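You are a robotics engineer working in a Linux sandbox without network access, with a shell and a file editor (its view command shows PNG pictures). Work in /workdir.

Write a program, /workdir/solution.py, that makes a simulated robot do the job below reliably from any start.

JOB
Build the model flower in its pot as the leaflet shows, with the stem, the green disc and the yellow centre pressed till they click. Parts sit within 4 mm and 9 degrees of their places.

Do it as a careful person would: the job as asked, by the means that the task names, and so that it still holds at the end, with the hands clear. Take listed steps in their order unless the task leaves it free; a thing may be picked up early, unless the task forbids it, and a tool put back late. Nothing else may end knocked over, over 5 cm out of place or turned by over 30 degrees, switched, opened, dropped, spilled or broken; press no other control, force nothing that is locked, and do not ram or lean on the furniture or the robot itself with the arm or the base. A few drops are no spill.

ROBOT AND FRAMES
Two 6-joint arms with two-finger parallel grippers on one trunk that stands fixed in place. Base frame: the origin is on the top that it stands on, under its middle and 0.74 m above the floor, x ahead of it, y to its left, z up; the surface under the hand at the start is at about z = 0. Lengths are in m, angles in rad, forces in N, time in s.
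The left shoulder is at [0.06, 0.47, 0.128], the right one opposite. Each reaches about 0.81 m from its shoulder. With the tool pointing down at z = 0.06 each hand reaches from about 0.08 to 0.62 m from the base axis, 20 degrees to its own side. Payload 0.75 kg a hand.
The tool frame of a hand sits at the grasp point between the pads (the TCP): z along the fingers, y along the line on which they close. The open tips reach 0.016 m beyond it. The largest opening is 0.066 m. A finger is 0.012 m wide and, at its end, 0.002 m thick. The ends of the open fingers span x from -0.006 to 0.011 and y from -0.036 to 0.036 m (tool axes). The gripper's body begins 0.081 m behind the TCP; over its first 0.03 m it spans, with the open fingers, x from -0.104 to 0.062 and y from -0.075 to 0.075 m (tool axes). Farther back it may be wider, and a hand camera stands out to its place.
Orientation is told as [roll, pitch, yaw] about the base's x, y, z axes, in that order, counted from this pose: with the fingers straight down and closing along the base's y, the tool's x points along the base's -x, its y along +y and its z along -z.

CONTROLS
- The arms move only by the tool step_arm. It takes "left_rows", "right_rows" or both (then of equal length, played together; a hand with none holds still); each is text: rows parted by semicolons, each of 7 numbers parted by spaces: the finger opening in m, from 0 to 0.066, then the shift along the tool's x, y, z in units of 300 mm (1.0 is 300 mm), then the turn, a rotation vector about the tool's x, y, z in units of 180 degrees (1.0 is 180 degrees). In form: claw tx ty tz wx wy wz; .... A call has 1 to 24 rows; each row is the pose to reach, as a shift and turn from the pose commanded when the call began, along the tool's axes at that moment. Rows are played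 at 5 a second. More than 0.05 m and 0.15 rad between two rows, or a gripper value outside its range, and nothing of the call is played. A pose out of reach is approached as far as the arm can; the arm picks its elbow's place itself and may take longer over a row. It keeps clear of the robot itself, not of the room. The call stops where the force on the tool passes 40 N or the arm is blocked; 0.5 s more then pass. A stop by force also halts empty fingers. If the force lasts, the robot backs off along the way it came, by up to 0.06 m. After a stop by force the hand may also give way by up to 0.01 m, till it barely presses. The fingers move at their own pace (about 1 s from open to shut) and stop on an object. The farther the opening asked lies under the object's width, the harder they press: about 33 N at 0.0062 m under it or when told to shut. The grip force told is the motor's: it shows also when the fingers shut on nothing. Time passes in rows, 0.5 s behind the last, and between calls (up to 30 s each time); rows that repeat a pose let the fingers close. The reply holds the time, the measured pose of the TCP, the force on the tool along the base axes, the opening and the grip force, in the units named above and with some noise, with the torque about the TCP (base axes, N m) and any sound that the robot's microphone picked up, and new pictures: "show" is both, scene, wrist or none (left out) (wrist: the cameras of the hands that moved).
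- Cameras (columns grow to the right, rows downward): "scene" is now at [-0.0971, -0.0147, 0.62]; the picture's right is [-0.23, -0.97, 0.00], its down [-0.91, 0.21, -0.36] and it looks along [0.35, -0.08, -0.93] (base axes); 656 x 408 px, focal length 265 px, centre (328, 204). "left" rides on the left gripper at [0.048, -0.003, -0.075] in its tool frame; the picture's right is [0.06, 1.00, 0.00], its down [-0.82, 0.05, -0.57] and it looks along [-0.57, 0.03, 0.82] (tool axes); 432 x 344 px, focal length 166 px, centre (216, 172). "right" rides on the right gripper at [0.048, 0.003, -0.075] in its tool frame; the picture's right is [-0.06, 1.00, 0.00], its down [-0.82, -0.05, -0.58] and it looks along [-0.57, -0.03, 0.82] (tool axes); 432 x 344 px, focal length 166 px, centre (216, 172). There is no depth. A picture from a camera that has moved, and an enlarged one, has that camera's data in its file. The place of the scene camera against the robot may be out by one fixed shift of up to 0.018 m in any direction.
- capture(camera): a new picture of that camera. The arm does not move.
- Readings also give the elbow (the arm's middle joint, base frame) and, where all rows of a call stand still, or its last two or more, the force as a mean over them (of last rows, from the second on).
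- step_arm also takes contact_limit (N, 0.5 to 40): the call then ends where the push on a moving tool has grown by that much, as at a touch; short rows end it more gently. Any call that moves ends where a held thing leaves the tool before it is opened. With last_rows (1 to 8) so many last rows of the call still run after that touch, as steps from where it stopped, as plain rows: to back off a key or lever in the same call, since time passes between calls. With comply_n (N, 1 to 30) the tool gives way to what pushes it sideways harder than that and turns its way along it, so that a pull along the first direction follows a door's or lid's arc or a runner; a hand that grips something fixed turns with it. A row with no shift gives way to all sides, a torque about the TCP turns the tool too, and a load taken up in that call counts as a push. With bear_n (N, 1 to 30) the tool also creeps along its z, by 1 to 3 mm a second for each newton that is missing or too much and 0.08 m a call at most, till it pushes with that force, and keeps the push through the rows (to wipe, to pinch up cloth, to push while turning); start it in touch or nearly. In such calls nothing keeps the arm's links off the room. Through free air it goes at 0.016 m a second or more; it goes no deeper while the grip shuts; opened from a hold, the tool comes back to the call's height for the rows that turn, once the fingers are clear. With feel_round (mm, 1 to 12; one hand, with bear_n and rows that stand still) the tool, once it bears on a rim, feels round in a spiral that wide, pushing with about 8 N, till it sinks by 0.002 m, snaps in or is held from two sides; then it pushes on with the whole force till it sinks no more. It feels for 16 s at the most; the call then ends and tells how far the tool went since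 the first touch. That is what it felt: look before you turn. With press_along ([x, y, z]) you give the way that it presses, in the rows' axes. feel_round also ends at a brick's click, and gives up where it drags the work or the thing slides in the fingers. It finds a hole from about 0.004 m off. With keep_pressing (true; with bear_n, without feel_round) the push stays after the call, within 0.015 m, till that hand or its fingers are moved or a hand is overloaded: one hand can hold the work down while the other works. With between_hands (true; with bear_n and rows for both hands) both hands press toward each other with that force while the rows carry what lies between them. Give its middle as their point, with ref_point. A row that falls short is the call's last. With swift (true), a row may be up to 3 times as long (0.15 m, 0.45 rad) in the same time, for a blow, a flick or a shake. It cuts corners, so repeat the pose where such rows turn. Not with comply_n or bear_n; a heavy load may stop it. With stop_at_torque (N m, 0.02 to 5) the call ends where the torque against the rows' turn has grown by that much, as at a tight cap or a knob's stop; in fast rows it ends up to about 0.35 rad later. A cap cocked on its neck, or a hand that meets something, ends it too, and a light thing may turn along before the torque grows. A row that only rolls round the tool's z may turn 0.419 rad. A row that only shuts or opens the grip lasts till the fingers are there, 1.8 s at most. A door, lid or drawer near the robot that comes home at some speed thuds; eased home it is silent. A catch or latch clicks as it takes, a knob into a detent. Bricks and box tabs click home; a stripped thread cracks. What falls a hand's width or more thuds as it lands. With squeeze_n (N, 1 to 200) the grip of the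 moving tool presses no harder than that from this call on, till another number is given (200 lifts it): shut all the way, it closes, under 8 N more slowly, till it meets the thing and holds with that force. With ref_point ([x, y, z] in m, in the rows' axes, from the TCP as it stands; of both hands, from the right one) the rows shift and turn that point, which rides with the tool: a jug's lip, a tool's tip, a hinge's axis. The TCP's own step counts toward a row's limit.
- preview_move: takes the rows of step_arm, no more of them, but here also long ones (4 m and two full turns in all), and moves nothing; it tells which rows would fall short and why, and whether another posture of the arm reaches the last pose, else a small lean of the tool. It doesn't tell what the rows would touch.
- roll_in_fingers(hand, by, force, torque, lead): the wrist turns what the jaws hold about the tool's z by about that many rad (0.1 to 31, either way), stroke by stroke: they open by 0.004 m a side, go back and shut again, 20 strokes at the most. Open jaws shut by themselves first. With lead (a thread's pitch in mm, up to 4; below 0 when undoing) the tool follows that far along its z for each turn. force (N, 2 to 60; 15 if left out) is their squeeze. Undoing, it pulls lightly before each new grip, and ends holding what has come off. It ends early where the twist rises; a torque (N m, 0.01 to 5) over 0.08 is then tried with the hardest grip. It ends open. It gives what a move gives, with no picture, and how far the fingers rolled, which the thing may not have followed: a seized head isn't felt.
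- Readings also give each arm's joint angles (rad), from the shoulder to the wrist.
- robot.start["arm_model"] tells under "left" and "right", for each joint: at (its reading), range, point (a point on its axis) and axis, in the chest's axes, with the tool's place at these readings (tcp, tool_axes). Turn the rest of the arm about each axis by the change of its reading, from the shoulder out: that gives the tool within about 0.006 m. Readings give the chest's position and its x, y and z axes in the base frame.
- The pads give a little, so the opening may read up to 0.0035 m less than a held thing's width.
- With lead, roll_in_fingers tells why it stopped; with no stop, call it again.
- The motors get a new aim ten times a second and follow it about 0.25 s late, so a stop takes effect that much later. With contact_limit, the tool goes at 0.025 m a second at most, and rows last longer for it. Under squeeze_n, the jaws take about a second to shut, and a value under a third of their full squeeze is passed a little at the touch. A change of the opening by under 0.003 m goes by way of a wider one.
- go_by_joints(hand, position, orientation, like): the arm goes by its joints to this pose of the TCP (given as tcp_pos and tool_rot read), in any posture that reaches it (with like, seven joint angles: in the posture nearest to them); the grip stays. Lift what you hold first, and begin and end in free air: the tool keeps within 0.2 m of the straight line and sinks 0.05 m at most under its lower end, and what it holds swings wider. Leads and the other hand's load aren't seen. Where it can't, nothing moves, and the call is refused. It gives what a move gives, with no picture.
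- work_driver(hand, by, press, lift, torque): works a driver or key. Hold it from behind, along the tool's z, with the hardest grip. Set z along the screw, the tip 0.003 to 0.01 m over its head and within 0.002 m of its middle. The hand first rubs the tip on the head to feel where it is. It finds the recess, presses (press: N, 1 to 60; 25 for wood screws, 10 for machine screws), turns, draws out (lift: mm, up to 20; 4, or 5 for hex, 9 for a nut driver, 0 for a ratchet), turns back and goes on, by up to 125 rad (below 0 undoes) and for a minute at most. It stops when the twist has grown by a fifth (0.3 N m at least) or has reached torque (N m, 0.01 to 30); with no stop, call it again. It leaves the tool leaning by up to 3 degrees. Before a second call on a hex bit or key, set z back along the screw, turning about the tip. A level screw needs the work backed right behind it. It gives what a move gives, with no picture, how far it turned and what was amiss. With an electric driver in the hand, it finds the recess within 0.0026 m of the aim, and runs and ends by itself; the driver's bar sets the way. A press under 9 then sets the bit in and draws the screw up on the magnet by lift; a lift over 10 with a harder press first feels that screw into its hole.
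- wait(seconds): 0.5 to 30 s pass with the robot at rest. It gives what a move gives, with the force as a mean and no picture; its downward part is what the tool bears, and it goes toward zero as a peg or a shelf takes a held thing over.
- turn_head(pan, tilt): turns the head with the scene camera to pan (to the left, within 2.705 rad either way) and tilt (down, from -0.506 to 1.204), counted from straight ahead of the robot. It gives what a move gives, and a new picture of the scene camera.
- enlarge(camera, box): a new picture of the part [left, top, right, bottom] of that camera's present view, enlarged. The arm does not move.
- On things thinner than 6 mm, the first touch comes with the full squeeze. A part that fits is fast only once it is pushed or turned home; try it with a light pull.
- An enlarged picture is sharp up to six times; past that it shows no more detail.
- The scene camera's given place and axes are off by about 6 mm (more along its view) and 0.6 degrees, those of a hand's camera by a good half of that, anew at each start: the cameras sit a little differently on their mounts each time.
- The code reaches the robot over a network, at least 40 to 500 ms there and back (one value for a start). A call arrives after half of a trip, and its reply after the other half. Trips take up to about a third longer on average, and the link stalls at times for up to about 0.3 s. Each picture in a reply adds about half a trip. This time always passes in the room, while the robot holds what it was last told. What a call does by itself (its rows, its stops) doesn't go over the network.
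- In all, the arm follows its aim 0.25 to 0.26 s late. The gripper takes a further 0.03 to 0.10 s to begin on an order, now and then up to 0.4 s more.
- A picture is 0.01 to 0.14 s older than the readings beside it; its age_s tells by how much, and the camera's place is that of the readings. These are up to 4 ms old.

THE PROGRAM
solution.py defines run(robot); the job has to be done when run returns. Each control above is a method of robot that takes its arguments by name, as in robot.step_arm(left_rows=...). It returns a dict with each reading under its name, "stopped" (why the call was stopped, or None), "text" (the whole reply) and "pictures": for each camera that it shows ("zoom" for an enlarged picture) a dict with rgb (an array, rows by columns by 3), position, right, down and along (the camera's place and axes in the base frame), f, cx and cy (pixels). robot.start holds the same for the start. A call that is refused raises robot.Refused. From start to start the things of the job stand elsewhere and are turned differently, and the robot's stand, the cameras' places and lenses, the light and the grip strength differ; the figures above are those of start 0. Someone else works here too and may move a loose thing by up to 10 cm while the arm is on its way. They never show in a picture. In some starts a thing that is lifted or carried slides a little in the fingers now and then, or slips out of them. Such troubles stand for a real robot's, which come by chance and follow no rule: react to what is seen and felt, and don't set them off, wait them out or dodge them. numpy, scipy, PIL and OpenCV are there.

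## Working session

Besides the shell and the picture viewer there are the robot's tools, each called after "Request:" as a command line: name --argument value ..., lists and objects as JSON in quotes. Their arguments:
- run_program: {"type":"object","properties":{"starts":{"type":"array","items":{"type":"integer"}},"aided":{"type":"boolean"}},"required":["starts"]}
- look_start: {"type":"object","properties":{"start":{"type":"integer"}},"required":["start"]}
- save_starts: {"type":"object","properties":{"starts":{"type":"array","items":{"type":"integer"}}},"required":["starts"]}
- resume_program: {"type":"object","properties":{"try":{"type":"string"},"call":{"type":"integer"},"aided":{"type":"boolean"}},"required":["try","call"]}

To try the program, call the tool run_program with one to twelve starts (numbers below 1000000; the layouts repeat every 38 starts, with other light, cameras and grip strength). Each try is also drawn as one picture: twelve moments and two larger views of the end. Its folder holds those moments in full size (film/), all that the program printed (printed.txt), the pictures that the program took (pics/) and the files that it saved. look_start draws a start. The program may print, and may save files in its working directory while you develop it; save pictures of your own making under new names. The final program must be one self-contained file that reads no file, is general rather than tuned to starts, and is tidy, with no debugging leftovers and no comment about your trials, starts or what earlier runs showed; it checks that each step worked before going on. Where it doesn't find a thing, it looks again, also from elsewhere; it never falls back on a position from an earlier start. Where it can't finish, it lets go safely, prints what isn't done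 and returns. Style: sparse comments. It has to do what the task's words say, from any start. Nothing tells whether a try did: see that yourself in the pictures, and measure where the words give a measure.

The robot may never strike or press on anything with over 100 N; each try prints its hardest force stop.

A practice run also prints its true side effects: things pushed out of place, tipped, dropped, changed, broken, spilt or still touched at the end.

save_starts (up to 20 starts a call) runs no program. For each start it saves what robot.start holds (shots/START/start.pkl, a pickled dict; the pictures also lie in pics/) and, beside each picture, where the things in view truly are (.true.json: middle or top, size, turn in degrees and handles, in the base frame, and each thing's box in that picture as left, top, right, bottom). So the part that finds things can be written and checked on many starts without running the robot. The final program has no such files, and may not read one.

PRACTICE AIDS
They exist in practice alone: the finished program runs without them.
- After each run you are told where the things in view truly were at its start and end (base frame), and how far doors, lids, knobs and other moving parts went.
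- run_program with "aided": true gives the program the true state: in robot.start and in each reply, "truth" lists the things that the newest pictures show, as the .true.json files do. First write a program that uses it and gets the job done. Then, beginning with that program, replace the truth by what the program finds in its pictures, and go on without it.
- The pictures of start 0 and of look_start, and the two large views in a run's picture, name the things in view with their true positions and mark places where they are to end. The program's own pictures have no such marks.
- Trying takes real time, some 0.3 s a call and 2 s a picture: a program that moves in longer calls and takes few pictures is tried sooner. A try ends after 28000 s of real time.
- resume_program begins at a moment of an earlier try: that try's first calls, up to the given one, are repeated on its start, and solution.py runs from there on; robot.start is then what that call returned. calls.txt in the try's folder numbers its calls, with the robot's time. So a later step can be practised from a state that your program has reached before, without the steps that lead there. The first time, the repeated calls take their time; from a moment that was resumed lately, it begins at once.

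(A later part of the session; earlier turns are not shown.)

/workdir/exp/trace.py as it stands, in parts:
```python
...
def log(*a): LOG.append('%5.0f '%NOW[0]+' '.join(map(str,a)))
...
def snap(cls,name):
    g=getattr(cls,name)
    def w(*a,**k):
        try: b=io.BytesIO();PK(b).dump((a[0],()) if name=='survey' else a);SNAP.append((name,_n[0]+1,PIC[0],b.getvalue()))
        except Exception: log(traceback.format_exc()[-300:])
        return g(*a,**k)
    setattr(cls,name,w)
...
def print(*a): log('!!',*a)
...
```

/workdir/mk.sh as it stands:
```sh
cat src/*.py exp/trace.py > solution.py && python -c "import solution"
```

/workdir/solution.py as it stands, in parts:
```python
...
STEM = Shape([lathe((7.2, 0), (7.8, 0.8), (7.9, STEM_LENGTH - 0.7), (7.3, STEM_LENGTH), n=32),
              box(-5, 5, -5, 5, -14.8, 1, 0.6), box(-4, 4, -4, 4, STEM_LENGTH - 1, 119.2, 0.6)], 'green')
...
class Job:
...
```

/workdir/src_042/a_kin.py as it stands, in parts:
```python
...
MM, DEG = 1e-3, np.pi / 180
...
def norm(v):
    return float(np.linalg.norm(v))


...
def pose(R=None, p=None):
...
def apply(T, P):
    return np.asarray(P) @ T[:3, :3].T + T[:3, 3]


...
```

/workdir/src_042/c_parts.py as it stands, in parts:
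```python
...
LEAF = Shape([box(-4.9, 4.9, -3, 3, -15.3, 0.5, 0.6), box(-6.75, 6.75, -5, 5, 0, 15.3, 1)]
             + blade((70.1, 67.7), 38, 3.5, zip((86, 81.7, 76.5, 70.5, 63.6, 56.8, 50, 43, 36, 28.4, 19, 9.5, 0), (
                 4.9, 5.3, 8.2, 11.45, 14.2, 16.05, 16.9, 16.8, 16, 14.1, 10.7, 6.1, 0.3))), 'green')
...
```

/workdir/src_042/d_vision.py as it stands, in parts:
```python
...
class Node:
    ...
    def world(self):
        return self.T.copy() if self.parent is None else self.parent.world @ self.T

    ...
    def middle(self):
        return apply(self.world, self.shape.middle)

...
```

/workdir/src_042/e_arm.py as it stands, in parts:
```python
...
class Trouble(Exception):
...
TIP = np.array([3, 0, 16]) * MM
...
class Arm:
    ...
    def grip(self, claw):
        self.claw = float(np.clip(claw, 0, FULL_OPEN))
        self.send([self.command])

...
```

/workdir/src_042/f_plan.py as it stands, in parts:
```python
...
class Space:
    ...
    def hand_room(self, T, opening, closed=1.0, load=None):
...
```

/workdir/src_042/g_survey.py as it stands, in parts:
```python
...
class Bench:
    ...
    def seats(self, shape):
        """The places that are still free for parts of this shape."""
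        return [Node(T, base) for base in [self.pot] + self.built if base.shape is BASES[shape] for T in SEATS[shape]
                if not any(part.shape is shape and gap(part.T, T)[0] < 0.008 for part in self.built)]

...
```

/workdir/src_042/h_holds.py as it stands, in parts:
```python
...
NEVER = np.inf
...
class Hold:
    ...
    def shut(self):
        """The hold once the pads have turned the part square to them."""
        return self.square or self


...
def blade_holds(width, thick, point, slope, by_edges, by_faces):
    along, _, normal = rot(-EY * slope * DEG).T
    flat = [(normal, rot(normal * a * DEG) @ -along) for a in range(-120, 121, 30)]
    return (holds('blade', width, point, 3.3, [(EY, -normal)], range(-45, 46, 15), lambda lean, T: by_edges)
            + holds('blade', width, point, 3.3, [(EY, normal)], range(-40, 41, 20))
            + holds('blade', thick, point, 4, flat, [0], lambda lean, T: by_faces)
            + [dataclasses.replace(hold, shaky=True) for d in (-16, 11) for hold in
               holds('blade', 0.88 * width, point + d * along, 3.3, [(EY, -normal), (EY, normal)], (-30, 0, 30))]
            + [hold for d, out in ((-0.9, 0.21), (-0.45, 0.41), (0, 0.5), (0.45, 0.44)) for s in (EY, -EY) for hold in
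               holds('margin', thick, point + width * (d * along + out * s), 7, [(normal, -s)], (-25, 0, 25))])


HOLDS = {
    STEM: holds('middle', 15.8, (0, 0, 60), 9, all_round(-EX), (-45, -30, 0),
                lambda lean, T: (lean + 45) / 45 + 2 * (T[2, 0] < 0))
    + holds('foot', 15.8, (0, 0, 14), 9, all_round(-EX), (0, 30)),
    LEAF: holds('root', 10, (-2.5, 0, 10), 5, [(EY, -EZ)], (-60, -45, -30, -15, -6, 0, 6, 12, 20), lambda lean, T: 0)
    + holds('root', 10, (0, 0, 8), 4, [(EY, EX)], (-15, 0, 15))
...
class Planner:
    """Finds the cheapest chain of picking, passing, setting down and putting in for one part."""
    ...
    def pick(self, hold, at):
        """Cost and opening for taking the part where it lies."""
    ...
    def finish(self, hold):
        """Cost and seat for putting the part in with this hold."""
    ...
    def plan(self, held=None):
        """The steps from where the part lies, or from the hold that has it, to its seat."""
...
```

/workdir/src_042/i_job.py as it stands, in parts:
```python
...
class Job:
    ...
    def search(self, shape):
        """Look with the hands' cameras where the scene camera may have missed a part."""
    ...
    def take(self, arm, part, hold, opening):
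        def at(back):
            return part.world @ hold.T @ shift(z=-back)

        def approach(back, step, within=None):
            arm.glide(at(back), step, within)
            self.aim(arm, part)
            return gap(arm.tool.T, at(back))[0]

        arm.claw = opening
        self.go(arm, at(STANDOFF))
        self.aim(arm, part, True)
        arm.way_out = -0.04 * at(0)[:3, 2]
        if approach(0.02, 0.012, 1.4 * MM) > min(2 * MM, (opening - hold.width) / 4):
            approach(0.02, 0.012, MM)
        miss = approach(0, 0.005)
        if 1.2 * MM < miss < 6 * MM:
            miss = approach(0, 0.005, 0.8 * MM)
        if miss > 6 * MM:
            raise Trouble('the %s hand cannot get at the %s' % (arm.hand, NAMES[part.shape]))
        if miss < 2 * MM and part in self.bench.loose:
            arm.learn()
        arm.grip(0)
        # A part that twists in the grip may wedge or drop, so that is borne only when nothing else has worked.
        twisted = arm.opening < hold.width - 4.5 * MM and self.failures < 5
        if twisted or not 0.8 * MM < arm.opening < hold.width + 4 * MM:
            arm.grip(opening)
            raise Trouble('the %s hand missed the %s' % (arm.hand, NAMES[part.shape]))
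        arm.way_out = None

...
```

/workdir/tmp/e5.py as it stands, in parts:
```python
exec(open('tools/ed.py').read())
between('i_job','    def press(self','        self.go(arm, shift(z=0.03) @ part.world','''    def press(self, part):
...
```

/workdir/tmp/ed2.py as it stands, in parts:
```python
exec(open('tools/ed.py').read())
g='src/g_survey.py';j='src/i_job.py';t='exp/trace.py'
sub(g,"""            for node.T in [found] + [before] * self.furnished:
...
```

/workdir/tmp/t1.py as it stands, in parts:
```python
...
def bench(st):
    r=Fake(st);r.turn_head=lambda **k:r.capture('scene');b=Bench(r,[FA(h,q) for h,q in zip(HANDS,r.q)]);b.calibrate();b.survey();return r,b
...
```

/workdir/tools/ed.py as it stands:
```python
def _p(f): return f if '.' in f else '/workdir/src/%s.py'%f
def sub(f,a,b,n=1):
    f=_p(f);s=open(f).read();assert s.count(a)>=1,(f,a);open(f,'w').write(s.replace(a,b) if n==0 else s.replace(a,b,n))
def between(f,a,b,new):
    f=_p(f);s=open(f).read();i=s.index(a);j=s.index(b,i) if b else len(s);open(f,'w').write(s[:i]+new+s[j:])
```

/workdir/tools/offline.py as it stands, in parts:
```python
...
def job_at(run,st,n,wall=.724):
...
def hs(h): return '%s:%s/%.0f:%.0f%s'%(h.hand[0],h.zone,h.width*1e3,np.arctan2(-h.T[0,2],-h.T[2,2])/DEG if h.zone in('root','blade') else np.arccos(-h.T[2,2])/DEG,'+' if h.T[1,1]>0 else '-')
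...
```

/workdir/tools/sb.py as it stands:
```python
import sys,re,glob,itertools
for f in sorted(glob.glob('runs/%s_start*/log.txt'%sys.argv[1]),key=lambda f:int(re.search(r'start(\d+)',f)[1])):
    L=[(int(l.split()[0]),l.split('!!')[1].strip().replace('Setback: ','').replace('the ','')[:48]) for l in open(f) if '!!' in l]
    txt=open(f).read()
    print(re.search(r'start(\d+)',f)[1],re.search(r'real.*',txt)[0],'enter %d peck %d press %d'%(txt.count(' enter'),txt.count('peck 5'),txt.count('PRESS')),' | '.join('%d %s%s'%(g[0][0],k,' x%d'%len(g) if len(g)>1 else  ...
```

View /workdir/tmp/a.png

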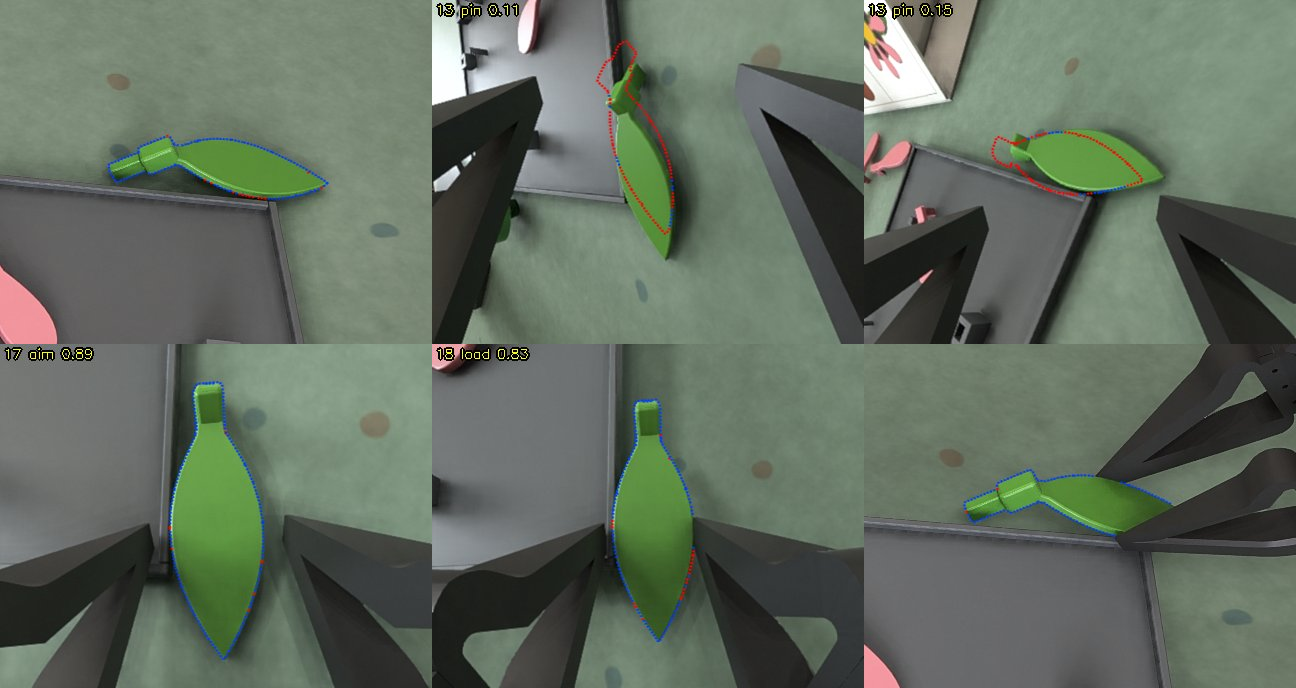

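```bash
cd /workdir && python3 - <<'E'
import glob,re,collections,numpy as np
D=collections.defaultdict(list)
for f in sorted(glob.glob('runs/03[2-9]_start*/log.txt')+glob.glob('runs/04*_start*/log.txt')):
    cur=None;stop=False
    for l in open(f):
        m=re.match(r'\s*(\d+) take (\w+) \w:(\w+)/(\d+):(-?\d+)',l)
        if m: cur=m;stop=False;miss=0
        if '>> stopped' in l: stop=True
        m=re.search(r'aim [\d./]+ \[([-\d. ]+)\]',l)
        if m: miss=np.linalg.norm([float(x) for x in m[1].split()])
        m=re.match(r'\s*(\d+)\s+gripped ([\d.]+)',l)
        if m and cur and not stop and miss<6:
            D[(cur[2],cur[3],int(cur[4]))].append((float(m[2]),f[5:8]+':'+f.split('start')[1].split('/')[0]+':'+m[1]+':'+cur[5]))
for k in sorted(D):
    v=np.array([a for a,_ in D[k]])
    print(k,len(v),np.percentile(v,[0,10,50,90,100]).round(1),[(a,b) for a,b in D[k] if a>k[2]+1.0])
E
cat tools/offline.py; cat src/c_parts.py
```

```text
('centre', 'rim', 46) 56 [43.6 44.2 44.6 44.9 45.2] []
('disc', 'hub', 20) 1 [16.1 16.1 16.1 16.1 16.1] []
('disc', 'peg', 9) 59 [7.2 7.4 7.5 7.8 8. ] []
('leaf', 'blade', 4) 9 [2.8 2.9 3.  3.4 3.7] []
('leaf', 'blade', 5) 1 [7.2 7.2 7.2 7.2 7.2] [(7.2, '040:3075:360:24')]
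('leaf', 'blade', 34) 128 [32.1 32.5 32.6 32.9 49. ] [(49.0, '037:2033:202:7'), (37.0, '042:3105:122:-8')]
('leaf', 'margin', 4) 1 [2.8 2.8 2.8 2.8 2.8] []
('leaf', 'root', 6) 11 [4.6 4.8 4.9 5.2 8.9] [(8.9, '037:1010:126:140')]
('leaf', 'root', 10) 57 [ 8.6  8.8  9.4 10.9 11.8] [(11.5, '038:2032:824:-45'), (11.8, '040:3042:197:-15'), (11.7, '040:3051:134:-15'), (11.8, '041:3080:246:-15'), (11.7, '042:3105:192:-60')]
('leaf', 'root', 11) 1 [26.3 26.3 26.3 26.3 26.3] [(26.3, '040:3075:320:20')]
('petal', 'blade', 3) 1 [2.8 2.8 2.8 2.8 2.8] []
('petal', 'blade', 21) 2 [26.9 27.  27.2 27.5 27.6] [(26.9, '038:2082:946:-41'), (27.6, '038:68:1071:-41')]
('petal', 'blade', 23) 3 [25.3 25.3 25.5 25.5 25.5] [(25.3, '038:2046:869:139'), (25.5, '039:3011:834:139'), (25.5, '040:3046:1038:169')]
('petal', 'blade', 24) 1 [29.2 29.2 29.2 29.2 29.2] [(29.2, '038:2057:1122:-41')]
('petal', 'blade', 26) 28 [25.3 25.5 25.8 26.2 33.2] [(33.2, '040:3075:1122:-171')]
('petal', 'margin', 3) 13 [2.4 2.5 2.8 3.  3.1] []
('petal', 'root', 5) 3 [3.7 3.7 3.7 3.7 3.7] []
('petal', 'root', 6) 1 [3.7 3.7 3.7 3.7 3.7] []
('petal', 'root', 9) 481 [ 7.9  8.4  8.7  9.2 11.1] [(10.6, '037:1010:498:10'), (11.1, '037:2033:698:-40'), (10.5, '037:2033:1209:-30'), (10.8, '039:3010:466:-40'), (11.1, '039:3017:904:-0'), (10.9, '040:3062:873:10'), (10.6, '041:3079:1296:10'), (10.5, '041:3085:821:10')]
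('petal', 'root', 11) 18 [ 8.5  8.7  9.1  9.8 15. ] [(15.0, '038:2093:989:10')]
('stem', 'middle', 16) 60 [13.8 14.  14.2 14.5 14.6] []
exec(open('/workdir/tools/lib.py').read())
ALLS=[POT,LEAFLET,*BOARDS,*COUNTS]
class FR:
    Refused=KeyError
    def __init__(s,st=0): s.start=pickle.load(open('/workdir/shots/%d/start.pkl'%(st%38),'rb'))
    def turn_head(s,**k): return s.start
def setq(a,q):
    a.q=q;a.read=fk(a.hand,q);a.tool.T=a.read.copy()
    for l,T in zip(a.links,a.link_poses(q)): l.T=T
    for f,s in zip(a.fingers,(1,-1)): f.T=shift(y=s*a.opening/2)
def job_at(run,st,n,wall=.724):
    j=Job(FR(st));b=j.bench;b.wall=wall
    L=dict(pickle.load(open('/workdir/runs/%s_start%d/keep.pkl'%(run,st),'rb')))[n]
    for k,i,T in L:
        if k=='f': ([b.pot,b.leaflet]+b.boards)[i].T=T
        else:
            p=Node(T,shape=ALLS[i])
            if k=='b': p.attach(next(x for x in [b.pot]+b.built if x.shape is BASES[p.shape]))
            (b.built if k=='b' else b.loose).append(p)
    for a in j.arms.values(): setq(a,ik(a.hand,pose(DOWN,(0.28,0.52*SIDE[a.hand],0.28))))
    return j
def hs(h): return '%s:%s/%.0f:%.0f%s'%(h.hand[0],h.zone,h.width*1e3,np.arctan2(-h.T[0,2],-h.T[2,2])/DEG if h.zone in('root','blade') else np.arccos(-h.T[2,2])/DEG,'+' if h.T[1,1]>0 else '-')
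def grab(j,shape,name):
    h=next(h for h in HOLDS[shape] if hs(h)==name);a=j.arms[h.hand];a.held=Node(inv(h.T),a.tool,shape);a.hold=h;a.opening=h.width;a.claw=0;return a,h


# ---------------------------------------------------------------- the kit and the robot (sizes in mm)

SOIL, STEM_LENGTH, DISC_RISE = 65.3, 106.6, 28.7
LEAF_PLACE, PETAL_PLACE = 27.5, 21.05

POT = Shape([lathe((48.3, 66), (49, 65.3), (49, 50.5)), lathe((46.4, 50.5), (39.9, 0))], 'clay',
            [slot(0, 10.5, 10.5, SOIL)] + [slot(LEAF_PLACE, 10.5, 6.55, SOIL, a) for a in (0, np.pi)],
            step=5, bare=[ring(45, SOIL)])
STEM = Shape([lathe((7.2, 0), (7.8, 0.8), (7.9, STEM_LENGTH - 0.7), (7.3, STEM_LENGTH), n=32),
              box(-5, 5, -5, 5, -14.8, 1, 0.6), box(-4, 4, -4, 4, STEM_LENGTH - 1, 119.2, 0.6)], 'green')
LEAF = Shape([box(-4.9, 4.9, -3, 3, -15.3, 0.5, 0.6), box(-6.75, 6.75, -5, 5, 0, 15.3, 1)]
             + blade((70.1, 67.7), 38, 3.5, zip((86, 81.7, 76.5, 70.5, 63.6, 56.8, 50, 43, 36, 28.4, 19, 9.5, 0), (
                 4.9, 5.3, 8.2, 11.45, 14.2, 16.05, 16.9, 16.8, 16, 14.1, 10.7, 6.1, 0.3))), 'green')
DISC = Shape([lathe((28.3, 0), (29, -0.7), (29, -11.2), (28.3, -11.9)), lathe((4.5, 0), (4.5, 8.7), (3.7, 9.5), n=20),
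              lathe((11.5, -11.8), (8.85, -DISC_RISE), n=24)], 'green',
             [slot(PETAL_PLACE, 7.9, 5.5, 0, k * np.pi / 4) for k in range(8)] + [slot(0, 8.8, 8.8, -DISC_RISE)[::-1]])
PETAL = Shape([box(-3.5, 3.5, -2.3, 2.3, -10, 0.5, 0.3), box(-4, 8.7, -4.72, 4.72, 0, 3.8, 0.4)]
              + blade((63.5, 14.5), 11.1, 3.07, zip([57.5] + list(np.linspace(54.4, 0, 13)[1:]), (
                  4.45, 4.69, 6.82, 8.76, 10.43, 11.82, 12.75, 13.23, 13.2, 12.26, 10.54, 7.4, 0.31))), 'pink')
CENTRE = Shape([lathe((10.95, 0), (10.95, 6.5), n=24),
                lathe((23, 6), (23, 15.6), (21.5, 16.9), (16, 20), (9, 21.3), (1, 22), n=36)],
               'yellow', [ring(5, 0, 16)[::-1]])
NAMES = {STEM: 'stem', LEAF: 'leaf', DISC: 'disc', PETAL: 'petal', CENTRE: 'centre'}
COUNTS = {STEM: 1, LEAF: 2, DISC: 1, PETAL: 8, CENTRE: 1}
# What each part goes into, and its places there.
BASES = {STEM: POT, LEAF: POT, DISC: STEM, PETAL: DISC, CENTRE: DISC}
SEATS = {shape: [turn(EZ, 2 * np.pi * k / ways) @ shift(out * MM, 0, up * MM) for k in range(ways)]
         for shape, ways, out, up in ((STEM, 4, 0, SOIL - 0.7), (LEAF, 2, LEAF_PLACE, SOIL - 0.7),
                                      (DISC, 4, 0, STEM_LENGTH + DISC_RISE), (PETAL, 8, PETAL_PLACE, 0),
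                                      (CENTRE, 12, 0, 0))}
# How far above its place a part begins to enter.
ENTRY = {STEM: 14.8 * MM, LEAF: 15.3 * MM, DISC: 12.6 * MM, PETAL: 10 * MM, CENTRE: 9.5 * MM}
CLICKING = (STEM, DISC, CENTRE)
# The ways a part can lie, as (roll, pitch); the usual one comes first.
RESTS = {shape: [turn(EX, roll * DEG) @ turn(EY, pitch * DEG) for roll, pitch in ways] for shape, ways in {
    STEM: ((0, 90), (0, 0)),
    LEAF: ((0, 50), (180, 34), (75, 42), (-75, 42)),
    DISC: ((0, 0), (0, 42), (0, 90), (0, 160)),
    PETAL: ((0, 18), (180, 8), (85, 12), (-85, 12), (45, 16), (-45, 16)),
    CENTRE: ((0, 0), (0, 26), (0, 90), (0, 180))}.items()}


def board(*stands):
    """A parts board with its rim, petal stands and other stands (x, y, length, width, height)."""
    stands += tuple(s for x in (-79.5, -26.5, 26.5, 79.5) for s in ((x, -101, 15, 17, 18), (x, -59, 5, 2, 22)))
    stands += tuple(s for k in (-1, 1) for s in ((113 * k, 0, 4, 260, 9), (0, 128 * k, 230, 4, 9)))
    return Shape([box(x - a / 2, x + a / 2, y - b / 2, y + b / 2, 0, h)
                  for x, y, a, b, h in ((0, 0, 230, 260, 6),) + stands], 'grey', step=4)


BOARDS = (board((-68, 18, 16, 19, 24), (60, 60, 20, 20, 24)), board((71, 18, 16, 19, 24), (-58, 60, 7, 7, 12)))
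STEM_STAND = shift(60 * MM, 60 * MM, 23.3 * MM)
LEAFLET = Shape([np.vstack([box(-210, 210, -97, 97, 0, 6), box(-210, 210, 52, 60, 260, 265)])], 'paper', step=18)

WEDGE = [(x, y, 16) for x in (-2, 8) for y in (0, 1.05)] + [(x, y, -25) for x in (-16.6, 15.6) for y in (4, 21.25)]
KNUCKLE = [box(-22, 21, 4, 26, -42, -24), box(-31, 31, 5, 29, -66, -42), box(-22, 22, 5, 29, -82, -66)]
TIPS, KNUCKLES, FINGERS = ({s: Shape([np.multiply(p, (1, s, 1)) for p in pieces], 'black', step=6) for s in (1, -1)}
                           for pieces in ([WEDGE], [np.vstack(KNUCKLE[:2])], [WEDGE] + KNUCKLE))
PALM = Shape([box(-20, 29, -76, 76, -110, -81), box(-19, 19, -25, 25, -82, -72), box(29, 66, -11, 11, -102, -80),
              box(-42, 12, -22, 22, -145, -92), box(-122, -42, -25, 25, -150, -100), box(-38, 38, -38, 38, -225, -145)],
             step=14)
UPPER_LINK = Shape([box(-30, 30, -50, 50, -20, 320), box(0, 85, -50, 50, 265, 330)], step=25)
FORE_LINK = Shape([box(-38, 38, -50, 50, -25, 270)], step=22)
PLATE = Shape([[(x, s * y, z) for x, y in ((98.5, 48.3), (42, 102), (-42, 102), (-89, 55.5))
                for s in (1, -1) for z in (0, 18)]], 'black', step=12)
TURRET = Shape([lathe((80, 18), (80, 80), (62, 150), n=12), box(-190, -60, -64, 64, 0, 75)], step=20)
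MAST = Shape([lathe((58, 0), (45, 50), n=12),
              np.vstack([box(-35, 25, -26, 26, 0, 30), box(-220, -150, -26, 26, 390, 400)])], step=20)
# The arms refuse to come closer to the robot itself than this.
BASE_FENCE = Shape([PLATE.points / MM * (1.06, 1.06, 5), lathe((90, 90), (76, 160), n=12),
                    box(-195, 0, -70, 70, 0, 85)], step=9)
MAST_FENCE = Shape([lathe((70, 0), (58, 60), n=12), box(-250, -20, -70, 70, 540, 700),
                    np.vstack([box(-45, 38, -38, 38, 0, 35), box(-230, -137, -38, 38, 395, 405)])], step=14)
```

```bash
cd /workdir && cat > tmp/u1.py <<'E'
exec(open('/workdir/tools/offline.py').read())
exec(open('/workdir/tools/snap.py').read()) if 0 else None
j=job_at('042',3105,12);b=j.bench
part=min((p for p in b.loose if p.shape is LEAF),key=lambda p:p.middle[1])
part.T=pose(Rotation.from_euler('xyz',[0,50,-93],degrees=True).as_matrix(),np.array([456,-384,14])*MM)
import re
for l in open('/workdir/runs/042_start3105/log.txt'):
    if '#13 pin' in l:
        n=[[float(x) for x in g.split()] for g in re.findall(r'\[([-\d\. e]+)\]',l)];print(n)
        part.T=pose(Rotation.from_euler('xyz',n[1],degrees=True).as_matrix(),np.array(n[0])*MM)
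P=Planner(b,part,{s:0 for s in b.seats(LEAF)},[],j.rng)
for h in HOLDS[LEAF]:
    c,o=P.pick(h,part.world)
    if c<NEVER:
        T=part.world@h.T
        print(hs(h),round(c,2),round(o*1e3),'room %.1f open-only %.1f'%(P.spaces[h.hand].hand_room(T,o,h.width)*1e3,P.spaces[h.hand].hand_room(T,o)*1e3),'tipz %.1f'%(apply(T,TIP)[2]*1e3),'fin %.1f'%P.finish(h)[0])
print([(s.kind,hs(s.hold)) for s in P.plan()])
E
python3 tmp/u1.py
```

```text
[[455.9, -384.0, 14.1], [-0.4, 50.3, -93.2]]
r:root/10:-60+ 0.27 25 room 10.2 open-only 10.2 tipz 17.8 fin inf
r:root/10:-60- 0.19 25 room 10.3 open-only 10.3 tipz 17.8 fin inf
r:root/10:-45+ 0.21 25 room 12.1 open-only 12.1 tipz 18.8 fin inf
r:root/10:-45- 0.19 25 room 12.1 open-only 12.1 tipz 18.8 fin inf
r:root/10:-30+ 0.31 25 room 11.1 open-only 11.1 tipz 19.7 fin inf
r:root/10:-30- 0.35 25 room 10.2 open-only 10.2 tipz 19.7 fin inf
r:root/10:-15+ 0.4 25 room 9.4 open-only 9.4 tipz 19.3 fin inf
r:root/10:-15- 0.49 25 room 9.0 open-only 9.0 tipz 19.3 fin inf
r:root/10:-6+ 0.44 25 room 7.3 open-only 7.3 tipz 19.2 fin inf
r:root/10:-6- 0.57 25 room 8.0 open-only 8.0 tipz 19.2 fin inf
r:root/10:-0- 0.61 25 room 7.8 open-only 7.8 tipz 19.2 fin inf
r:root/10:6- 0.65 25 room 8.4 open-only 8.4 tipz 19.9 fin inf
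r:root/10:12- 0.77 25 room 3.1 open-only 3.1 tipz 20.5 fin inf
r:root/10:-90+ 0.47 25 room 5.3 open-only 5.3 tipz 16.1 fin inf
r:root/10:-90- 0.32 25 room 5.8 open-only 5.8 tipz 16.1 fin inf
r:root/10:-75+ 0.38 25 room 8.0 open-only 8.0 tipz 16.7 fin inf
r:root/10:-75- 0.26 25 room 8.0 open-only 8.0 tipz 16.7 fin inf
r:blade/34:-83+ 0.91 49 room 2.0 open-only 2.0 tipz 11.0 fin inf
r:blade/34:-83- 0.73 49 room 2.1 open-only 2.1 tipz 11.0 fin inf
r:blade/34:-68+ 0.55 49 room 3.2 open-only 3.2 tipz 10.2 fin inf
r:blade/34:-68- 0.32 49 room 3.2 open-only 3.2 tipz 10.2 fin inf
r:blade/34:-53+ 0.45 49 room 3.4 open-only 3.4 tipz 9.4 fin inf
r:blade/34:-53- 0.56 49 room 3.4 open-only 3.4 tipz 9.4 fin inf
r:blade/34:-38+ 0.89 49 room 1.6 open-only 1.6 tipz 8.3 fin inf
r:blade/34:-38- 0.92 49 room 1.6 open-only 1.6 tipz 8.3 fin inf
r:blade/34:-23+ 1.0 49 room 1.6 open-only 1.6 tipz 9.7 fin inf
r:blade/34:-23- 1.09 49 room 1.6 open-only 1.6 tipz 9.7 fin 5.9
r:blade/34:-8+ 0.67 49 room 2.5 open-only 2.5 tipz 11.3 fin 5.9
r:blade/34:-8- 0.77 49 room 2.6 open-only 2.6 tipz 11.3 fin 4.1
r:blade/34:7- 1.04 49 room 2.1 open-only 2.2 tipz 12.5 fin 4.1
r:blade/30:-68+ 6.34 45 room 5.3 open-only 5.3 tipz 13.6 fin inf
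r:blade/30:-68- 6.24 45 room 5.9 open-only 5.9 tipz 13.6 fin inf
r:blade/30:-38+ 6.25 45 room 4.6 open-only 4.6 tipz 11.7 fin inf
r:blade/30:-38- 6.27 45 room 4.2 open-only 4.4 tipz 11.7 fin inf
r:blade/30:-8+ 6.41 45 room 5.5 open-only 5.5 tipz 14.7 fin inf
r:blade/30:-8- 6.55 45 room 5.2 open-only 5.2 tipz 14.7 fin inf
r:blade/30:-68+ 10.69 34 room -0.2 open-only -0.2 tipz 7.9 fin inf
r:blade/30:-68- 10.6 34 room -0.2 open-only -0.2 tipz 7.9 fin inf
r:blade/30:-38+ 10.85 34 room -0.4 open-only -0.4 tipz 6.0 fin inf
r:blade/30:-38- 10.89 34 room -0.4 open-only -0.4 tipz 6.0 fin inf
r:blade/30:-8+ 11.09 34 room -0.2 open-only -0.2 tipz 8.9 fin inf
r:blade/30:-8- 11.23 34 room -0.2 open-only -0.2 tipz 8.9 fin inf
[('pick', 'r:blade/34:-8-'), ('insert', 'r:blade/34:-8-')]
```

```bash
cd /workdir && python3 - <<'E'
exec(open('tools/ed.py').read())
sub('i_job',"""        if twisted or not 0.8 * MM < arm.opening < hold.width + 4 * MM:
""","""        # A grip wider than the part has caught something else with it, such as a board's rim.
        if twisted or not 0.8 * MM < arm.opening < max(hold.width, hold.shut.width) + 2.2 * MM:
""")
sub('h_holds',"0.88 * width","0.92 * width")
E
for x in "037 1010 110 170" "040 3075 300 420" "038 2093 975 1030"; do python3 tools/lg.py $x | cut -c1-420; done; cat exp/fault.py | head -40
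```

```text
pin#12 leaf(119,-299,16;-178,-35,99).79 <pick r:r6:140- pass l:b4:52- ins l:b4:52-> aim#15(-0.2,0.4,-0.3).74 g8.9 <pass l:b4:52- ins l:b4:52-> load#17(-1,1,1;0,-1,-0).57 aim#21(-0.7,-0.7,0.5).68 g3.0 <ins l:b4:52->
aim#41(0.9,0.4,-2.0).80 g26.3 !! the right hand missed the leaf. 
326 #42 b2 l11 pot(245,-20;44) pin#43 leaf(400,-300,15;70,18,124).93 <pick r:b5:24- ins r:b4:52-> aim#46(0.2,-0.4,-0.6).87 g7.2 load#47(0,2,-1;14,1,-0).90 <ins r:b4:25-> w#48(9.0,9.7,37.2) w#49(0.8,0.2,16.2) pe5(0.8,0.7,10.0) w#50(0.1,0.5,10.2) pe2(-0.6,0,0.6) w#51(-0.5,0,1.1) sits#52(0.1,-0.3,1.4;-0,3,1)T 
415 #53 b3 l10 pot(244,-20;44)
aim#153(0.3,0.8,-2.1).78 g15.0 !! the left hand missed the petal. 
995 #154 b11 l2 pot(313,-20;6) pin#155 petal(346,199,11;88,-10,79).90 <NONE> !! no way found to take up the petal. 
1014 #156 b11 l2 pot(313,-20;6) pin#157 petal(346,199,12;88,-10,79).90 <NONE> !! no way found to take up the petal.

# fault injection: pull each clicked part out again before letting go
_lg=Job.let_go
def let_go(s,arm,parent=None):
    p=arm.held
    if p in s.bench.built and s.clicked(p) and p.shape in FAULTY:
        log('INJECT pull',NAMES[p.shape])
        T=arm.tool.T.copy()
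        for f in (2,4,6,8,11,14,18):
            J=jacobian(arm.hand,arm.q);lead=f*(J[2]+np.cross(J[3:].T,T[:3,:3]@TIP)[:,2])/STIFFNESS
            q=arm.q.copy();arm.follow([q+lead*k for k in np.linspace(0,1,4)],2)
            log('  pull',f,((arm.tool.T-T)[:3,3]*1e3).round(1),s.clicks)
            if not s.clicked(p): break
    return _lg(s,arm,parent)
Job.let_go=let_go
FAULTY=CLICKING
```

```bash
cd /workdir && python3 - <<'E'
exec(open('tools/ed.py').read())
s=open('src/i_job.py').read()
a=s.index("        # A part that twists in the grip may wedge")
b=s.index("            arm.grip(opening)\n            raise Trouble('the %s hand missed")
s=s[:a]+"""        # An odd width means a twisted part, or a board's rim caught with it; that is borne only as a last resort.
        widest = max(hold.width, hold.shut.width)
        odd = not hold.width - 4.5 * MM < arm.opening < widest + 2.2 * MM
        if (odd and self.failures < 5) or not 0.8 * MM < arm.opening < widest + 4 * MM:
"""+s[b:]
open('src/i_job.py','w').write(s)
E
awk 'length>120' src/*.py; sh mk.sh; sed -n '/    def take(/,/    def pick(/p' src/i_job.py; python3 tools/lg.py 042 3095 0 420 | cut -c1-420 | grep -i press; python3 tools/lg.py 042 3107 0 420 | cut -c1-420 | grep -i press
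```

```text
    def take(self, arm, part, hold, opening):
        def at(back):
            return part.world @ hold.T @ shift(z=-back)

        def approach(back, step, within=None):
            arm.glide(at(back), step, within)
            self.aim(arm, part)
            return gap(arm.tool.T, at(back))[0]

        arm.claw = opening
        self.go(arm, at(STANDOFF))
        self.aim(arm, part, True)
        arm.way_out = -0.04 * at(0)[:3, 2]
        if approach(0.02, 0.012, 1.4 * MM) > min(2 * MM, (opening - hold.width) / 4):
            approach(0.02, 0.012, MM)
        miss = approach(0, 0.005)
        if 1.2 * MM < miss < 6 * MM:
            miss = approach(0, 0.005, 0.8 * MM)
        if miss > 6 * MM:
            raise Trouble('the %s hand cannot get at the %s' % (arm.hand, NAMES[part.shape]))
        if miss < 2 * MM and part in self.bench.loose:
            arm.learn()
        arm.grip(0)
        # An odd width means a twisted part, or a board's rim caught with it; that is borne only as a last resort.
        widest = max(hold.width, hold.shut.width)
        odd = not hold.width - 4.5 * MM < arm.opening < widest + 2.2 * MM
        if (odd and self.failures < 5) or not 0.8 * MM < arm.opening < widest + 4 * MM:
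            arm.grip(opening)
            raise Trouble('the %s hand missed the %s' % (arm.hand, NAMES[part.shape]))
        arm.way_out = None

    def pick(self, part, step):
212 #21 b2 l11 pot(308,-72;162) SECURE leaf sits#22(0.4,-0.8,2.6;-1,4,-2)T PRESS leaf aim#23(-20.9,0.7,-18.3).90/0.68 pu5(1.3,1.1,-0.1) 
238 #29 b2 l11 pot(283,-85;10) SECURE leaf sits#30(0.7,-0.6,3.9;-0,4,-1)T PRESS leaf aim#31(-23.2,5.6,-22.5).88/0.73 pu5(0.1,-0.1,-2.1) 
```

```bash
cd /workdir && cat > exp/fault3.py <<'E'

_sits=Job.sits
def sits(s,v,p,seat):
    r=_sits(s,v,p,seat)
    if r and p.shape is LEAF and not s.presses[p] and p not in s.bench.proud: s.bench.proud.append(p)
    return r
Job.sits=sits
_sh=Job.send_home
Job.send_home=lambda s,a,seat: None if a.held.shape is LEAF else _sh(s,a,seat)
_un=Job.undone
Job.undone=lambda s:[x for x in _un(s) if x in (STEM,LEAF)]
E
cat src/*.py exp/trace.py exp/fault3.py > solution.py
```

```text
(no output)
```

Request:
run_program --starts '[3051,3080,3086,3098,3105]' --aided true

```text
start 3051: the program ran to its end; ended at 437 s after 327 calls; force stops 0; side effects: none; picture: runs/043_start3051/film.png
truly, at the start (base frame, m): weighted flower pot middle [0.342, -0.033, 0.033], turned -174.0 degrees; model petal middle [0.292, 0.221, 0.009], turned 134.0 degrees; model petal middle [0.312, 0.367, 0.003], turned 104.0 degrees; model petal middle [0.405, 0.031, 0.007], turned -160.0 degrees; model petal middle [0.084, 0.044, 0.003], turned 68.0 degrees; model petal middle [0.332, -0.173, 0.006], turned 67.0 degrees; model petal middle [0.402, -0.336, 0.017], turned -131.0 degrees; model petal middle [0.246, -0.285, 0.011], turned 14.0 degrees; model petal middle [0.222, -0.206, 0.012], turned 91.0 degrees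; model leaf middle [0.199, 0.27, 0.008], turned -61.0 degrees; model leaf middle [0.376, -0.508, 0.005], turned -24.0 degrees; model stem middle [0.39, 0.115, 0.075], turned -90.0 degrees; slotted blossom disc middle [0.504, -0.345, 0.019], turned 52.0 degrees; yellow flower centre middle [0.22, 0.01, 0.011], turned -178.0 degrees; stem parts board middle [0.33, 0.175, 0.012], turned -90.0 degrees; blossom parts board middle [0.352, -0.294, 0.012], turned -90.0 degrees
truly, at the end (base frame, m): weighted flower pot middle [0.342, -0.033, 0.033], turned -174.0 degrees; model petal middle [0.292, 0.221, 0.009], turned 134.0 degrees; model petal middle [0.312, 0.367, 0.003], turned 104.0 degrees; model petal middle [0.405, 0.031, 0.007], turned -160.0 degrees; model petal middle [0.084, 0.044, 0.003], turned 68.0 degrees; model petal middle [0.332, -0.173, 0.006], turned 67.0 degrees; model petal middle [0.402, -0.336, 0.017], turned -131.0 degrees; model petal middle [0.246, -0.285, 0.011], turned 14.0 degrees; model petal middle [0.222, -0.206, 0.012], turned 91.0 degrees; model leaf middle [0.28, -0.04, 0.091], turned -174.0 degrees; model leaf middle [0.404, -0.026, 0.091], turned 6.0 degrees; model stem middle [0.342, -0.033, 0.117], turned -83.0 degrees; slotted blossom disc middle [0.504, -0.345, 0.019], turned 52.0 degrees; yellow flower centre middle [0.22, 0.01, 0.011], turned -178.0 degrees; blossom parts board middle [0.352, -0.294, 0.012], turned -90.0 degrees; stem parts board middle [0.33, 0.175, 0.012], turned -90.0 degrees
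  436 !! The flower is built.

start 3080: the program ran to its end; ended at 487 s after 278 calls; force stops 0; side effects: none; picture: runs/043_start3080/film.png
truly, at the start (base frame, m): weighted flower pot middle [0.342, -0.041, 0.033], turned 8.0 degrees; model petal middle [0.335, 0.131, 0.009], turned 97.0 degrees; model petal middle [0.294, 0.357, 0.003], turned 41.0 degrees; model petal middle [0.102, 0.19, 0.003], turned -56.0 degrees; model petal middle [0.114, 0.034, 0.003], turned -14.0 degrees; model petal middle [0.289, -0.326, 0.009], turned 96.0 degrees; model petal middle [0.461, -0.447, 0.003], turned -39.0 degrees; model petal middle [0.434, -0.228, 0.009], turned 81.0 degrees; model petal middle [0.233, -0.064, 0.003], turned 5.0 degrees; model leaf middle [0.349, 0.286, 0.009], turned 5.0 degrees; model leaf middle [0.392, -0.312, 0.011], turned -166.0 degrees; model stem middle [0.39, 0.115, 0.075], turned -90.0 degrees; slotted blossom disc middle [0.093, -0.154, 0.019], turned -134.0 degrees; yellow flower centre middle [0.528, 0.2, 0.011], turned 51.0 degrees; blossom parts board middle [0.33, -0.295, 0.012], turned -90.0 degrees; stem parts board middle [0.33, 0.175, 0.012], turned -90.0 degrees
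truly, at the end (base frame, m): weighted flower pot middle [0.342, -0.041, 0.033], turned 8.0 degrees; model petal middle [0.335, 0.131, 0.009], turned 97.0 degrees; model petal middle [0.294, 0.357, 0.003], turned 41.0 degrees; model petal middle [0.102, 0.19, 0.003], turned -56.0 degrees; model petal middle [0.114, 0.034, 0.003], turned -14.0 degrees; model petal middle [0.289, -0.326, 0.009], turned 96.0 degrees; model petal middle [0.461, -0.447, 0.003], turned -39.0 degrees; model petal middle [0.434, -0.228, 0.009], turned 81.0 degrees; model petal middle [0.233, -0.064, 0.003], turned 5.0 degrees; model leaf middle [0.28, -0.049, 0.091], turned -173.0 degrees; model leaf middle [0.404, -0.032, 0.091], turned 8.0 degrees; model stem middle [0.342, -0.041, 0.117], turned -84.0 degrees; slotted blossom disc middle [0.093, -0.154, 0.019], turned -134.0 degrees; yellow flower centre middle [0.528, 0.2, 0.011], turned 51.0 degrees; blossom parts board middle [0.33, -0.295, 0.012], turned -90.0 degrees; stem parts board middle [0.33, 0.175, 0.012], turned -90.0 degrees
  484 !! The flower is built.

start 3086: the program ran to its end; ended at 400 s after 300 calls; force stops 0; side effects: none; picture: runs/043_start3086/film.png
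truly, at the start (base frame, m): weighted flower pot middle [0.393, 0.053, 0.033], turned 165.0 degrees; model petal middle [0.296, 0.303, 0.016], turned -171.0 degrees; model petal middle [0.399, 0.291, 0.009], turned -88.0 degrees; model petal middle [0.324, 0.154, 0.007], turned -152.0 degrees; model petal middle [0.272, 0.042, 0.003], turned 90.0 degrees; model petal middle [0.083, -0.121, 0.003], turned -49.0 degrees; model petal middle [0.175, -0.344, 0.003], turned 54.0 degrees; model petal middle [0.312, -0.206, 0.016], turned 155.0 degrees; model petal middle [0.235, -0.041, 0.003], turned -58.0 degrees; model leaf middle [0.447, 0.391, 0.008], turned 20.0 degrees; model leaf middle [0.405, -0.338, 0.008], turned 42.0 degrees; model stem middle [0.39, 0.215, 0.075], turned -90.0 degrees; slotted blossom disc middle [0.402, -0.126, 0.025], turned 42.0 degrees; yellow flower centre middle [0.338, 0.463, 0.011], turned 152.0 degrees; blossom parts board middle [0.345, -0.22, 0.012], turned -88.0 degrees; stem parts board middle [0.33, 0.275, 0.012], turned -90.0 degrees
truly, at the end (base frame, m): weighted flower pot middle [0.394, 0.054, 0.033], turned 165.0 degrees; model petal middle [0.296, 0.303, 0.016], turned -171.0 degrees; model petal middle [0.399, 0.291, 0.009], turned -88.0 degrees; model petal middle [0.324, 0.154, 0.007], turned -152.0 degrees; model petal middle [0.272, 0.042, 0.003], turned 90.0 degrees; model petal middle [0.083, -0.121, 0.003], turned -49.0 degrees; model petal middle [0.175, -0.344, 0.003], turned 54.0 degrees; model petal middle [0.312, -0.206, 0.016], turned 155.0 degrees; model petal middle [0.235, -0.041, 0.003], turned -58.0 degrees; model leaf middle [0.454, 0.037, 0.091], turned -15.0 degrees; model leaf middle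 [0.333, 0.07, 0.091], turned 165.0 degrees; model stem middle [0.394, 0.054, 0.117], turned 75.0 degrees; slotted blossom disc middle [0.402, -0.126, 0.025], turned 42.0 degrees; yellow flower centre middle [0.338, 0.463, 0.011], turned 152.0 degrees; stem parts board middle [0.33, 0.275, 0.012], turned -90.0 degrees; blossom parts board middle [0.345, -0.22, 0.012], turned -88.0 degrees
  399 !! The flower is built.

start 3098: the program ran to its end; ended at 384 s after 258 calls; force stops 0; side effects: none; picture: runs/043_start3098/film.png
truly, at the start (base frame, m): weighted flower pot middle [0.392, -0.016, 0.033], turned 179.0 degrees; model petal middle [0.244, 0.301, 0.006], turned 137.0 degrees; model petal middle [0.302, 0.216, 0.009], turned 73.0 degrees; model petal middle [0.175, 0.246, 0.003], turned 86.0 degrees; model petal middle [0.221, 0.054, 0.005], turned 1.0 degrees; model petal middle [0.513, -0.339, 0.003], turned 164.0 degrees; model petal middle [0.28, -0.291, 0.009], turned 14.0 degrees; model petal middle [0.288, -0.04, 0.003], turned -118.0 degrees; model petal middle [0.305, -0.509, 0.003], turned -22.0 degrees; model leaf middle [0.579, 0.296, 0.005], turned -16.0 degrees; model leaf middle [0.242, -0.16, 0.01], turned -24.0 degrees; model stem middle [0.39, 0.115, 0.075], turned -90.0 degrees; slotted blossom disc middle [0.426, -0.196, 0.025], turned 34.0 degrees; yellow flower centre middle [0.434, 0.166, 0.017], turned -157.0 degrees; stem parts board middle [0.33, 0.175, 0.012], turned -90.0 degrees; blossom parts board middle [0.33, -0.295, 0.012], turned -90.0 degrees
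truly, at the end (base frame, m): weighted flower pot middle [0.392, -0.016, 0.033], turned 179.0 degrees; model petal middle [0.244, 0.301, 0.006], turned 137.0 degrees; model petal middle [0.302, 0.216, 0.009], turned 73.0 degrees; model petal middle [0.175, 0.246, 0.003], turned 86.0 degrees; model petal middle [0.221, 0.054, 0.005], turned 1.0 degrees; model petal middle [0.513, -0.339, 0.003], turned 164.0 degrees; model petal middle [0.28, -0.291, 0.009], turned 14.0 degrees; model petal middle [0.288, -0.04, 0.003], turned -118.0 degrees; model petal middle [0.305, -0.509, 0.003], turned -22.0 degrees; model leaf middle [0.454, -0.016, 0.091], turned 1.0 degrees; model leaf middle [0.33, -0.015, 0.091], turned 179.0 degrees; model stem middle [0.392, -0.016, 0.117], turned -2.0 degrees; slotted blossom disc middle [0.426, -0.196, 0.025], turned 34.0 degrees; yellow flower centre middle [0.434, 0.166, 0.017], turned -157.0 degrees; blossom parts board middle [0.33, -0.295, 0.012], turned -90.0 degrees; stem parts board middle [0.33, 0.175, 0.012], turned -90.0 degrees
  382 !! The flower is built.

start 3105: the program ran to its end; ended at 712 s after 497 calls; force stops 0; side effects: none; picture: runs/043_start3105/film.png
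truly, at the start (base frame, m): weighted flower pot middle [0.312, -0.063, 0.033], turned -82.0 degrees; model petal middle [0.335, 0.103, 0.009], turned -5.0 degrees; model petal middle [0.215, 0.37, 0.003], turned 127.0 degrees; model petal middle [0.459, 0.349, 0.003], turned 91.0 degrees; model petal middle [0.322, 0.044, 0.008], turned 89.0 degrees; model petal middle [0.445, -0.096, 0.003], turned 11.0 degrees; model petal middle [0.297, -0.187, 0.006], turned 91.0 degrees; model petal middle [0.37, -0.298, 0.009], turned -159.0 degrees; model petal middle [0.444, -0.167, 0.003], turned -59.0 degrees; model leaf middle [0.5, 0.22, 0.008], turned -20.0 degrees; model leaf middle [0.453, -0.425, 0.005], turned -94.0 degrees; model stem middle [0.402, 0.107, 0.075], turned -92.0 degrees; slotted blossom disc middle [0.257, -0.443, 0.019], turned 88.0 degrees; yellow flower centre middle [0.315, 0.365, 0.011], turned 73.0 degrees; stem parts board middle [0.344, 0.169, 0.012], turned -92.0 degrees; blossom parts board middle [0.318, -0.315, 0.012], turned -98.0 degrees
truly, at the end (base frame, m): weighted flower pot middle [0.312, -0.063, 0.033], turned -81.0 degrees; model petal middle [0.335, 0.103, 0.009], turned -5.0 degrees; model petal middle [0.215, 0.37, 0.003], turned 127.0 degrees; model petal middle [0.459, 0.349, 0.003], turned 91.0 degrees; model petal middle [0.322, 0.044, 0.008], turned 89.0 degrees; model petal middle [0.445, -0.096, 0.003], turned 11.0 degrees; model petal middle [0.298, -0.188, 0.006], turned 93.0 degrees; model petal middle [0.374, -0.299, 0.009], turned -157.0 degrees; model petal middle [0.444, -0.167, 0.003], turned -59.0 degrees; model leaf middle [0.303, -0.001, 0.091], turned 99.0 degrees; model leaf middle [0.322,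 -0.125, 0.091], turned -81.0 degrees; model stem middle [0.312, -0.063, 0.117], turned -82.0 degrees; slotted blossom disc middle [0.257, -0.443, 0.019], turned 88.0 degrees; yellow flower centre middle [0.315, 0.365, 0.011], turned 73.0 degrees; blossom parts board middle [0.323, -0.316, 0.012], turned -96.0 degrees
  711 !! The flower is built.
```

```bash
cd /workdir && sh mk.sh; python3 tools/sb.py 043; python3 tools/lg.py 043 3105 80 720 | cut -c1-330
```

```text
3051 real 313 cpu 45 enter 3 peck 6 press 2 436 The flower is built.
3080 real 320 cpu 45 enter 3 peck 3 press 2 278 left hand missed leaf. | 484 The flower is built.
3086 real 302 cpu 40 enter 3 peck 5 press 2 251 right arm stopped in row 8 (right hand): held th | 399 The flower is built.
3098 real 270 cpu 32 enter 3 peck 3 press 2 382 The flower is built.
3105 real 490 cpu 68 enter 4 peck 9 press 2 122 right hand missed leaf. x2 | 202 right arm stopped in row 8 (right hand): held th | 346 left arm cannot reach. | 711 The flower is built.

92 #11 b1 l12 pot(312,-64;99) pin#12 leaf(456,-384,14;-0,50,-93).85 <pick r:b34:-8+ ins r:b34:-8+> aim#16(0.4,0.5,-0.6).87 g48.8 !! the right hand missed the leaf. 
128 #17 b1 l12 pot(312,-64;99) pin#18 leaf(458,-384,14;-2,50,-94).87 <pick r:b34:-8+ ins r:b34:-8+> aim#21(-0.5,0.7,-0.5).88 g48.7 !! the right hand missed the leaf. 
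167 #22 b1 l12 pot(312,-64;99) pin#23 leaf(460,-383,14;-2,50,-93).86 <pick r:b34:-8- ins r:b34:-8-> aim#28(0.2,-1.6,-3.9).91 g32.7 load#29(0,-0,-4;-1,0,1).88 <ins r:b34:-8-> stopped in row 8 (right hand): the held thing left the tool; the commanded pose is now  !! the right arm stopped in row 8 (right hand): the held thing left 
206 #30 b1 l12 pot(312,-64;99) pin#31 leaf(463,234,19;0,53,-19).88 <pick l:r10:-60+ rest l:b34:7- ins l:b34:7-> aim#34(0.4,0.7,-0.4).90 g10.8 <rest l:b34:7- ins l:b34:7-> load#36(3,-0,-2;-0,-2,0).67 
262 #37 b1 l12 pot(312,-64;99) pin#38 leaf(126,120,15;-1,51,154).82 <pick l:b34:7- ins l:b34:7-> aim#42(-0.7,-0.1,0.1).90 g32.8 <ins l:b34:7-> w#44(-0.5,0.1,37.5) w#45(0.1,0.1,16.5) pe5(2.5,-0.6,12.7) w#46(-0.1,-0.1,14.4) pe5(3.3,-0.2,11.6) w#47(0,0.1,14.2) pe5(1.2,0.2,14.0) w#48(-0.1,0.1,14.7) w#49(-0.1,-0.9,17.1) pe5(0.9,-0.6,
362 #53 b1 l11 pot(314,-64;99) load#54(-6,-0,4;-1,24,1).86 <rest r:b34:-8- ins r:b34:-8-> load#55(-6,-0,4;-1,25,1).88 
386 #56 b1 l12 pot(314,-64;99) pin#57 leaf(69,-137,14;-0,50,40).85 <pick r:b34:-8+ ins r:b34:-8+> aim#60(-0.3,0.6,-0.3).75 g32.7 <ins r:b34:-9+> w#62(0.8,3.0,36.5) w#63(-1.0,0.1,17.7) pe5(-0.8,0.4,6.7) w#64(-0.3,0.6,6.3) sits#65(0,0.1,1.0;-1,4,1)T 
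451 #66 b2 l11 pot(313,-64;98) SECURE leaf sits#67(0.8,0,1.8;-0,3,1)T PRESS leaf aim#68(34.2,-1.8,-17.4).86/0.72 pu5(1.1,0.1,1.9) 
493 #69 b2 l11 pot(314,-64;98) SECURE leaf sits#70(0.8,-0.1,1.6;0,3,1)T 
507 #71 b2 l11 pot(313,-64;99) pin#72 leaf(494,-438,18;179,-33,-133).79 <pick r:r6:160+ pass l:b34:-83- rest r:b34:-8- ins r:b34:-8-> aim#76(-0.1,0.2,-0.4).85 g5.2 <pass l:b34:-68+ rest r:b34:-8- ins r:b34:-8-> aim#82(-0.7,-1.2,-0.1).74 g32.9 <rest r:b34:-8- ins r:b34:-8-> 
592 #85 b2 l11 pot(313,-64;99) pin#86 leaf(90,291,13;1,49,-98).89 <pick r:b34:-8- ins r:b34:-8-> aim#90(2.2,-0.8,1.7).88 g32.8 <ins r:b34:-8-> w#92(-0.4,-0.9,41.5) w#93(0.2,0.1,16.5) pe5(0.6,-0.2,8.4) w#94(0.6,-0.8,8.0) sits#95(0.7,-0.6,1.1;-1,4,-1)T 
663 #96 b3 l10 pot(314,-64;99) SECURE leaf sits#97(2.2,3.4,-0.6;6,2,3)T PRESS leaf aim#98(-28.8,-5.3,-11.1).76/0.78 pu5(0.3,0.9,1.5) 
697 #99 b3 l10 pot(314,-64;99) SECURE leaf sits#100(2.1,3.4,-1.2;6,2,3)T 
711 #101 b3 l10 pot(313,-64;99) !! The flower is built. real 490 cpu 68
```

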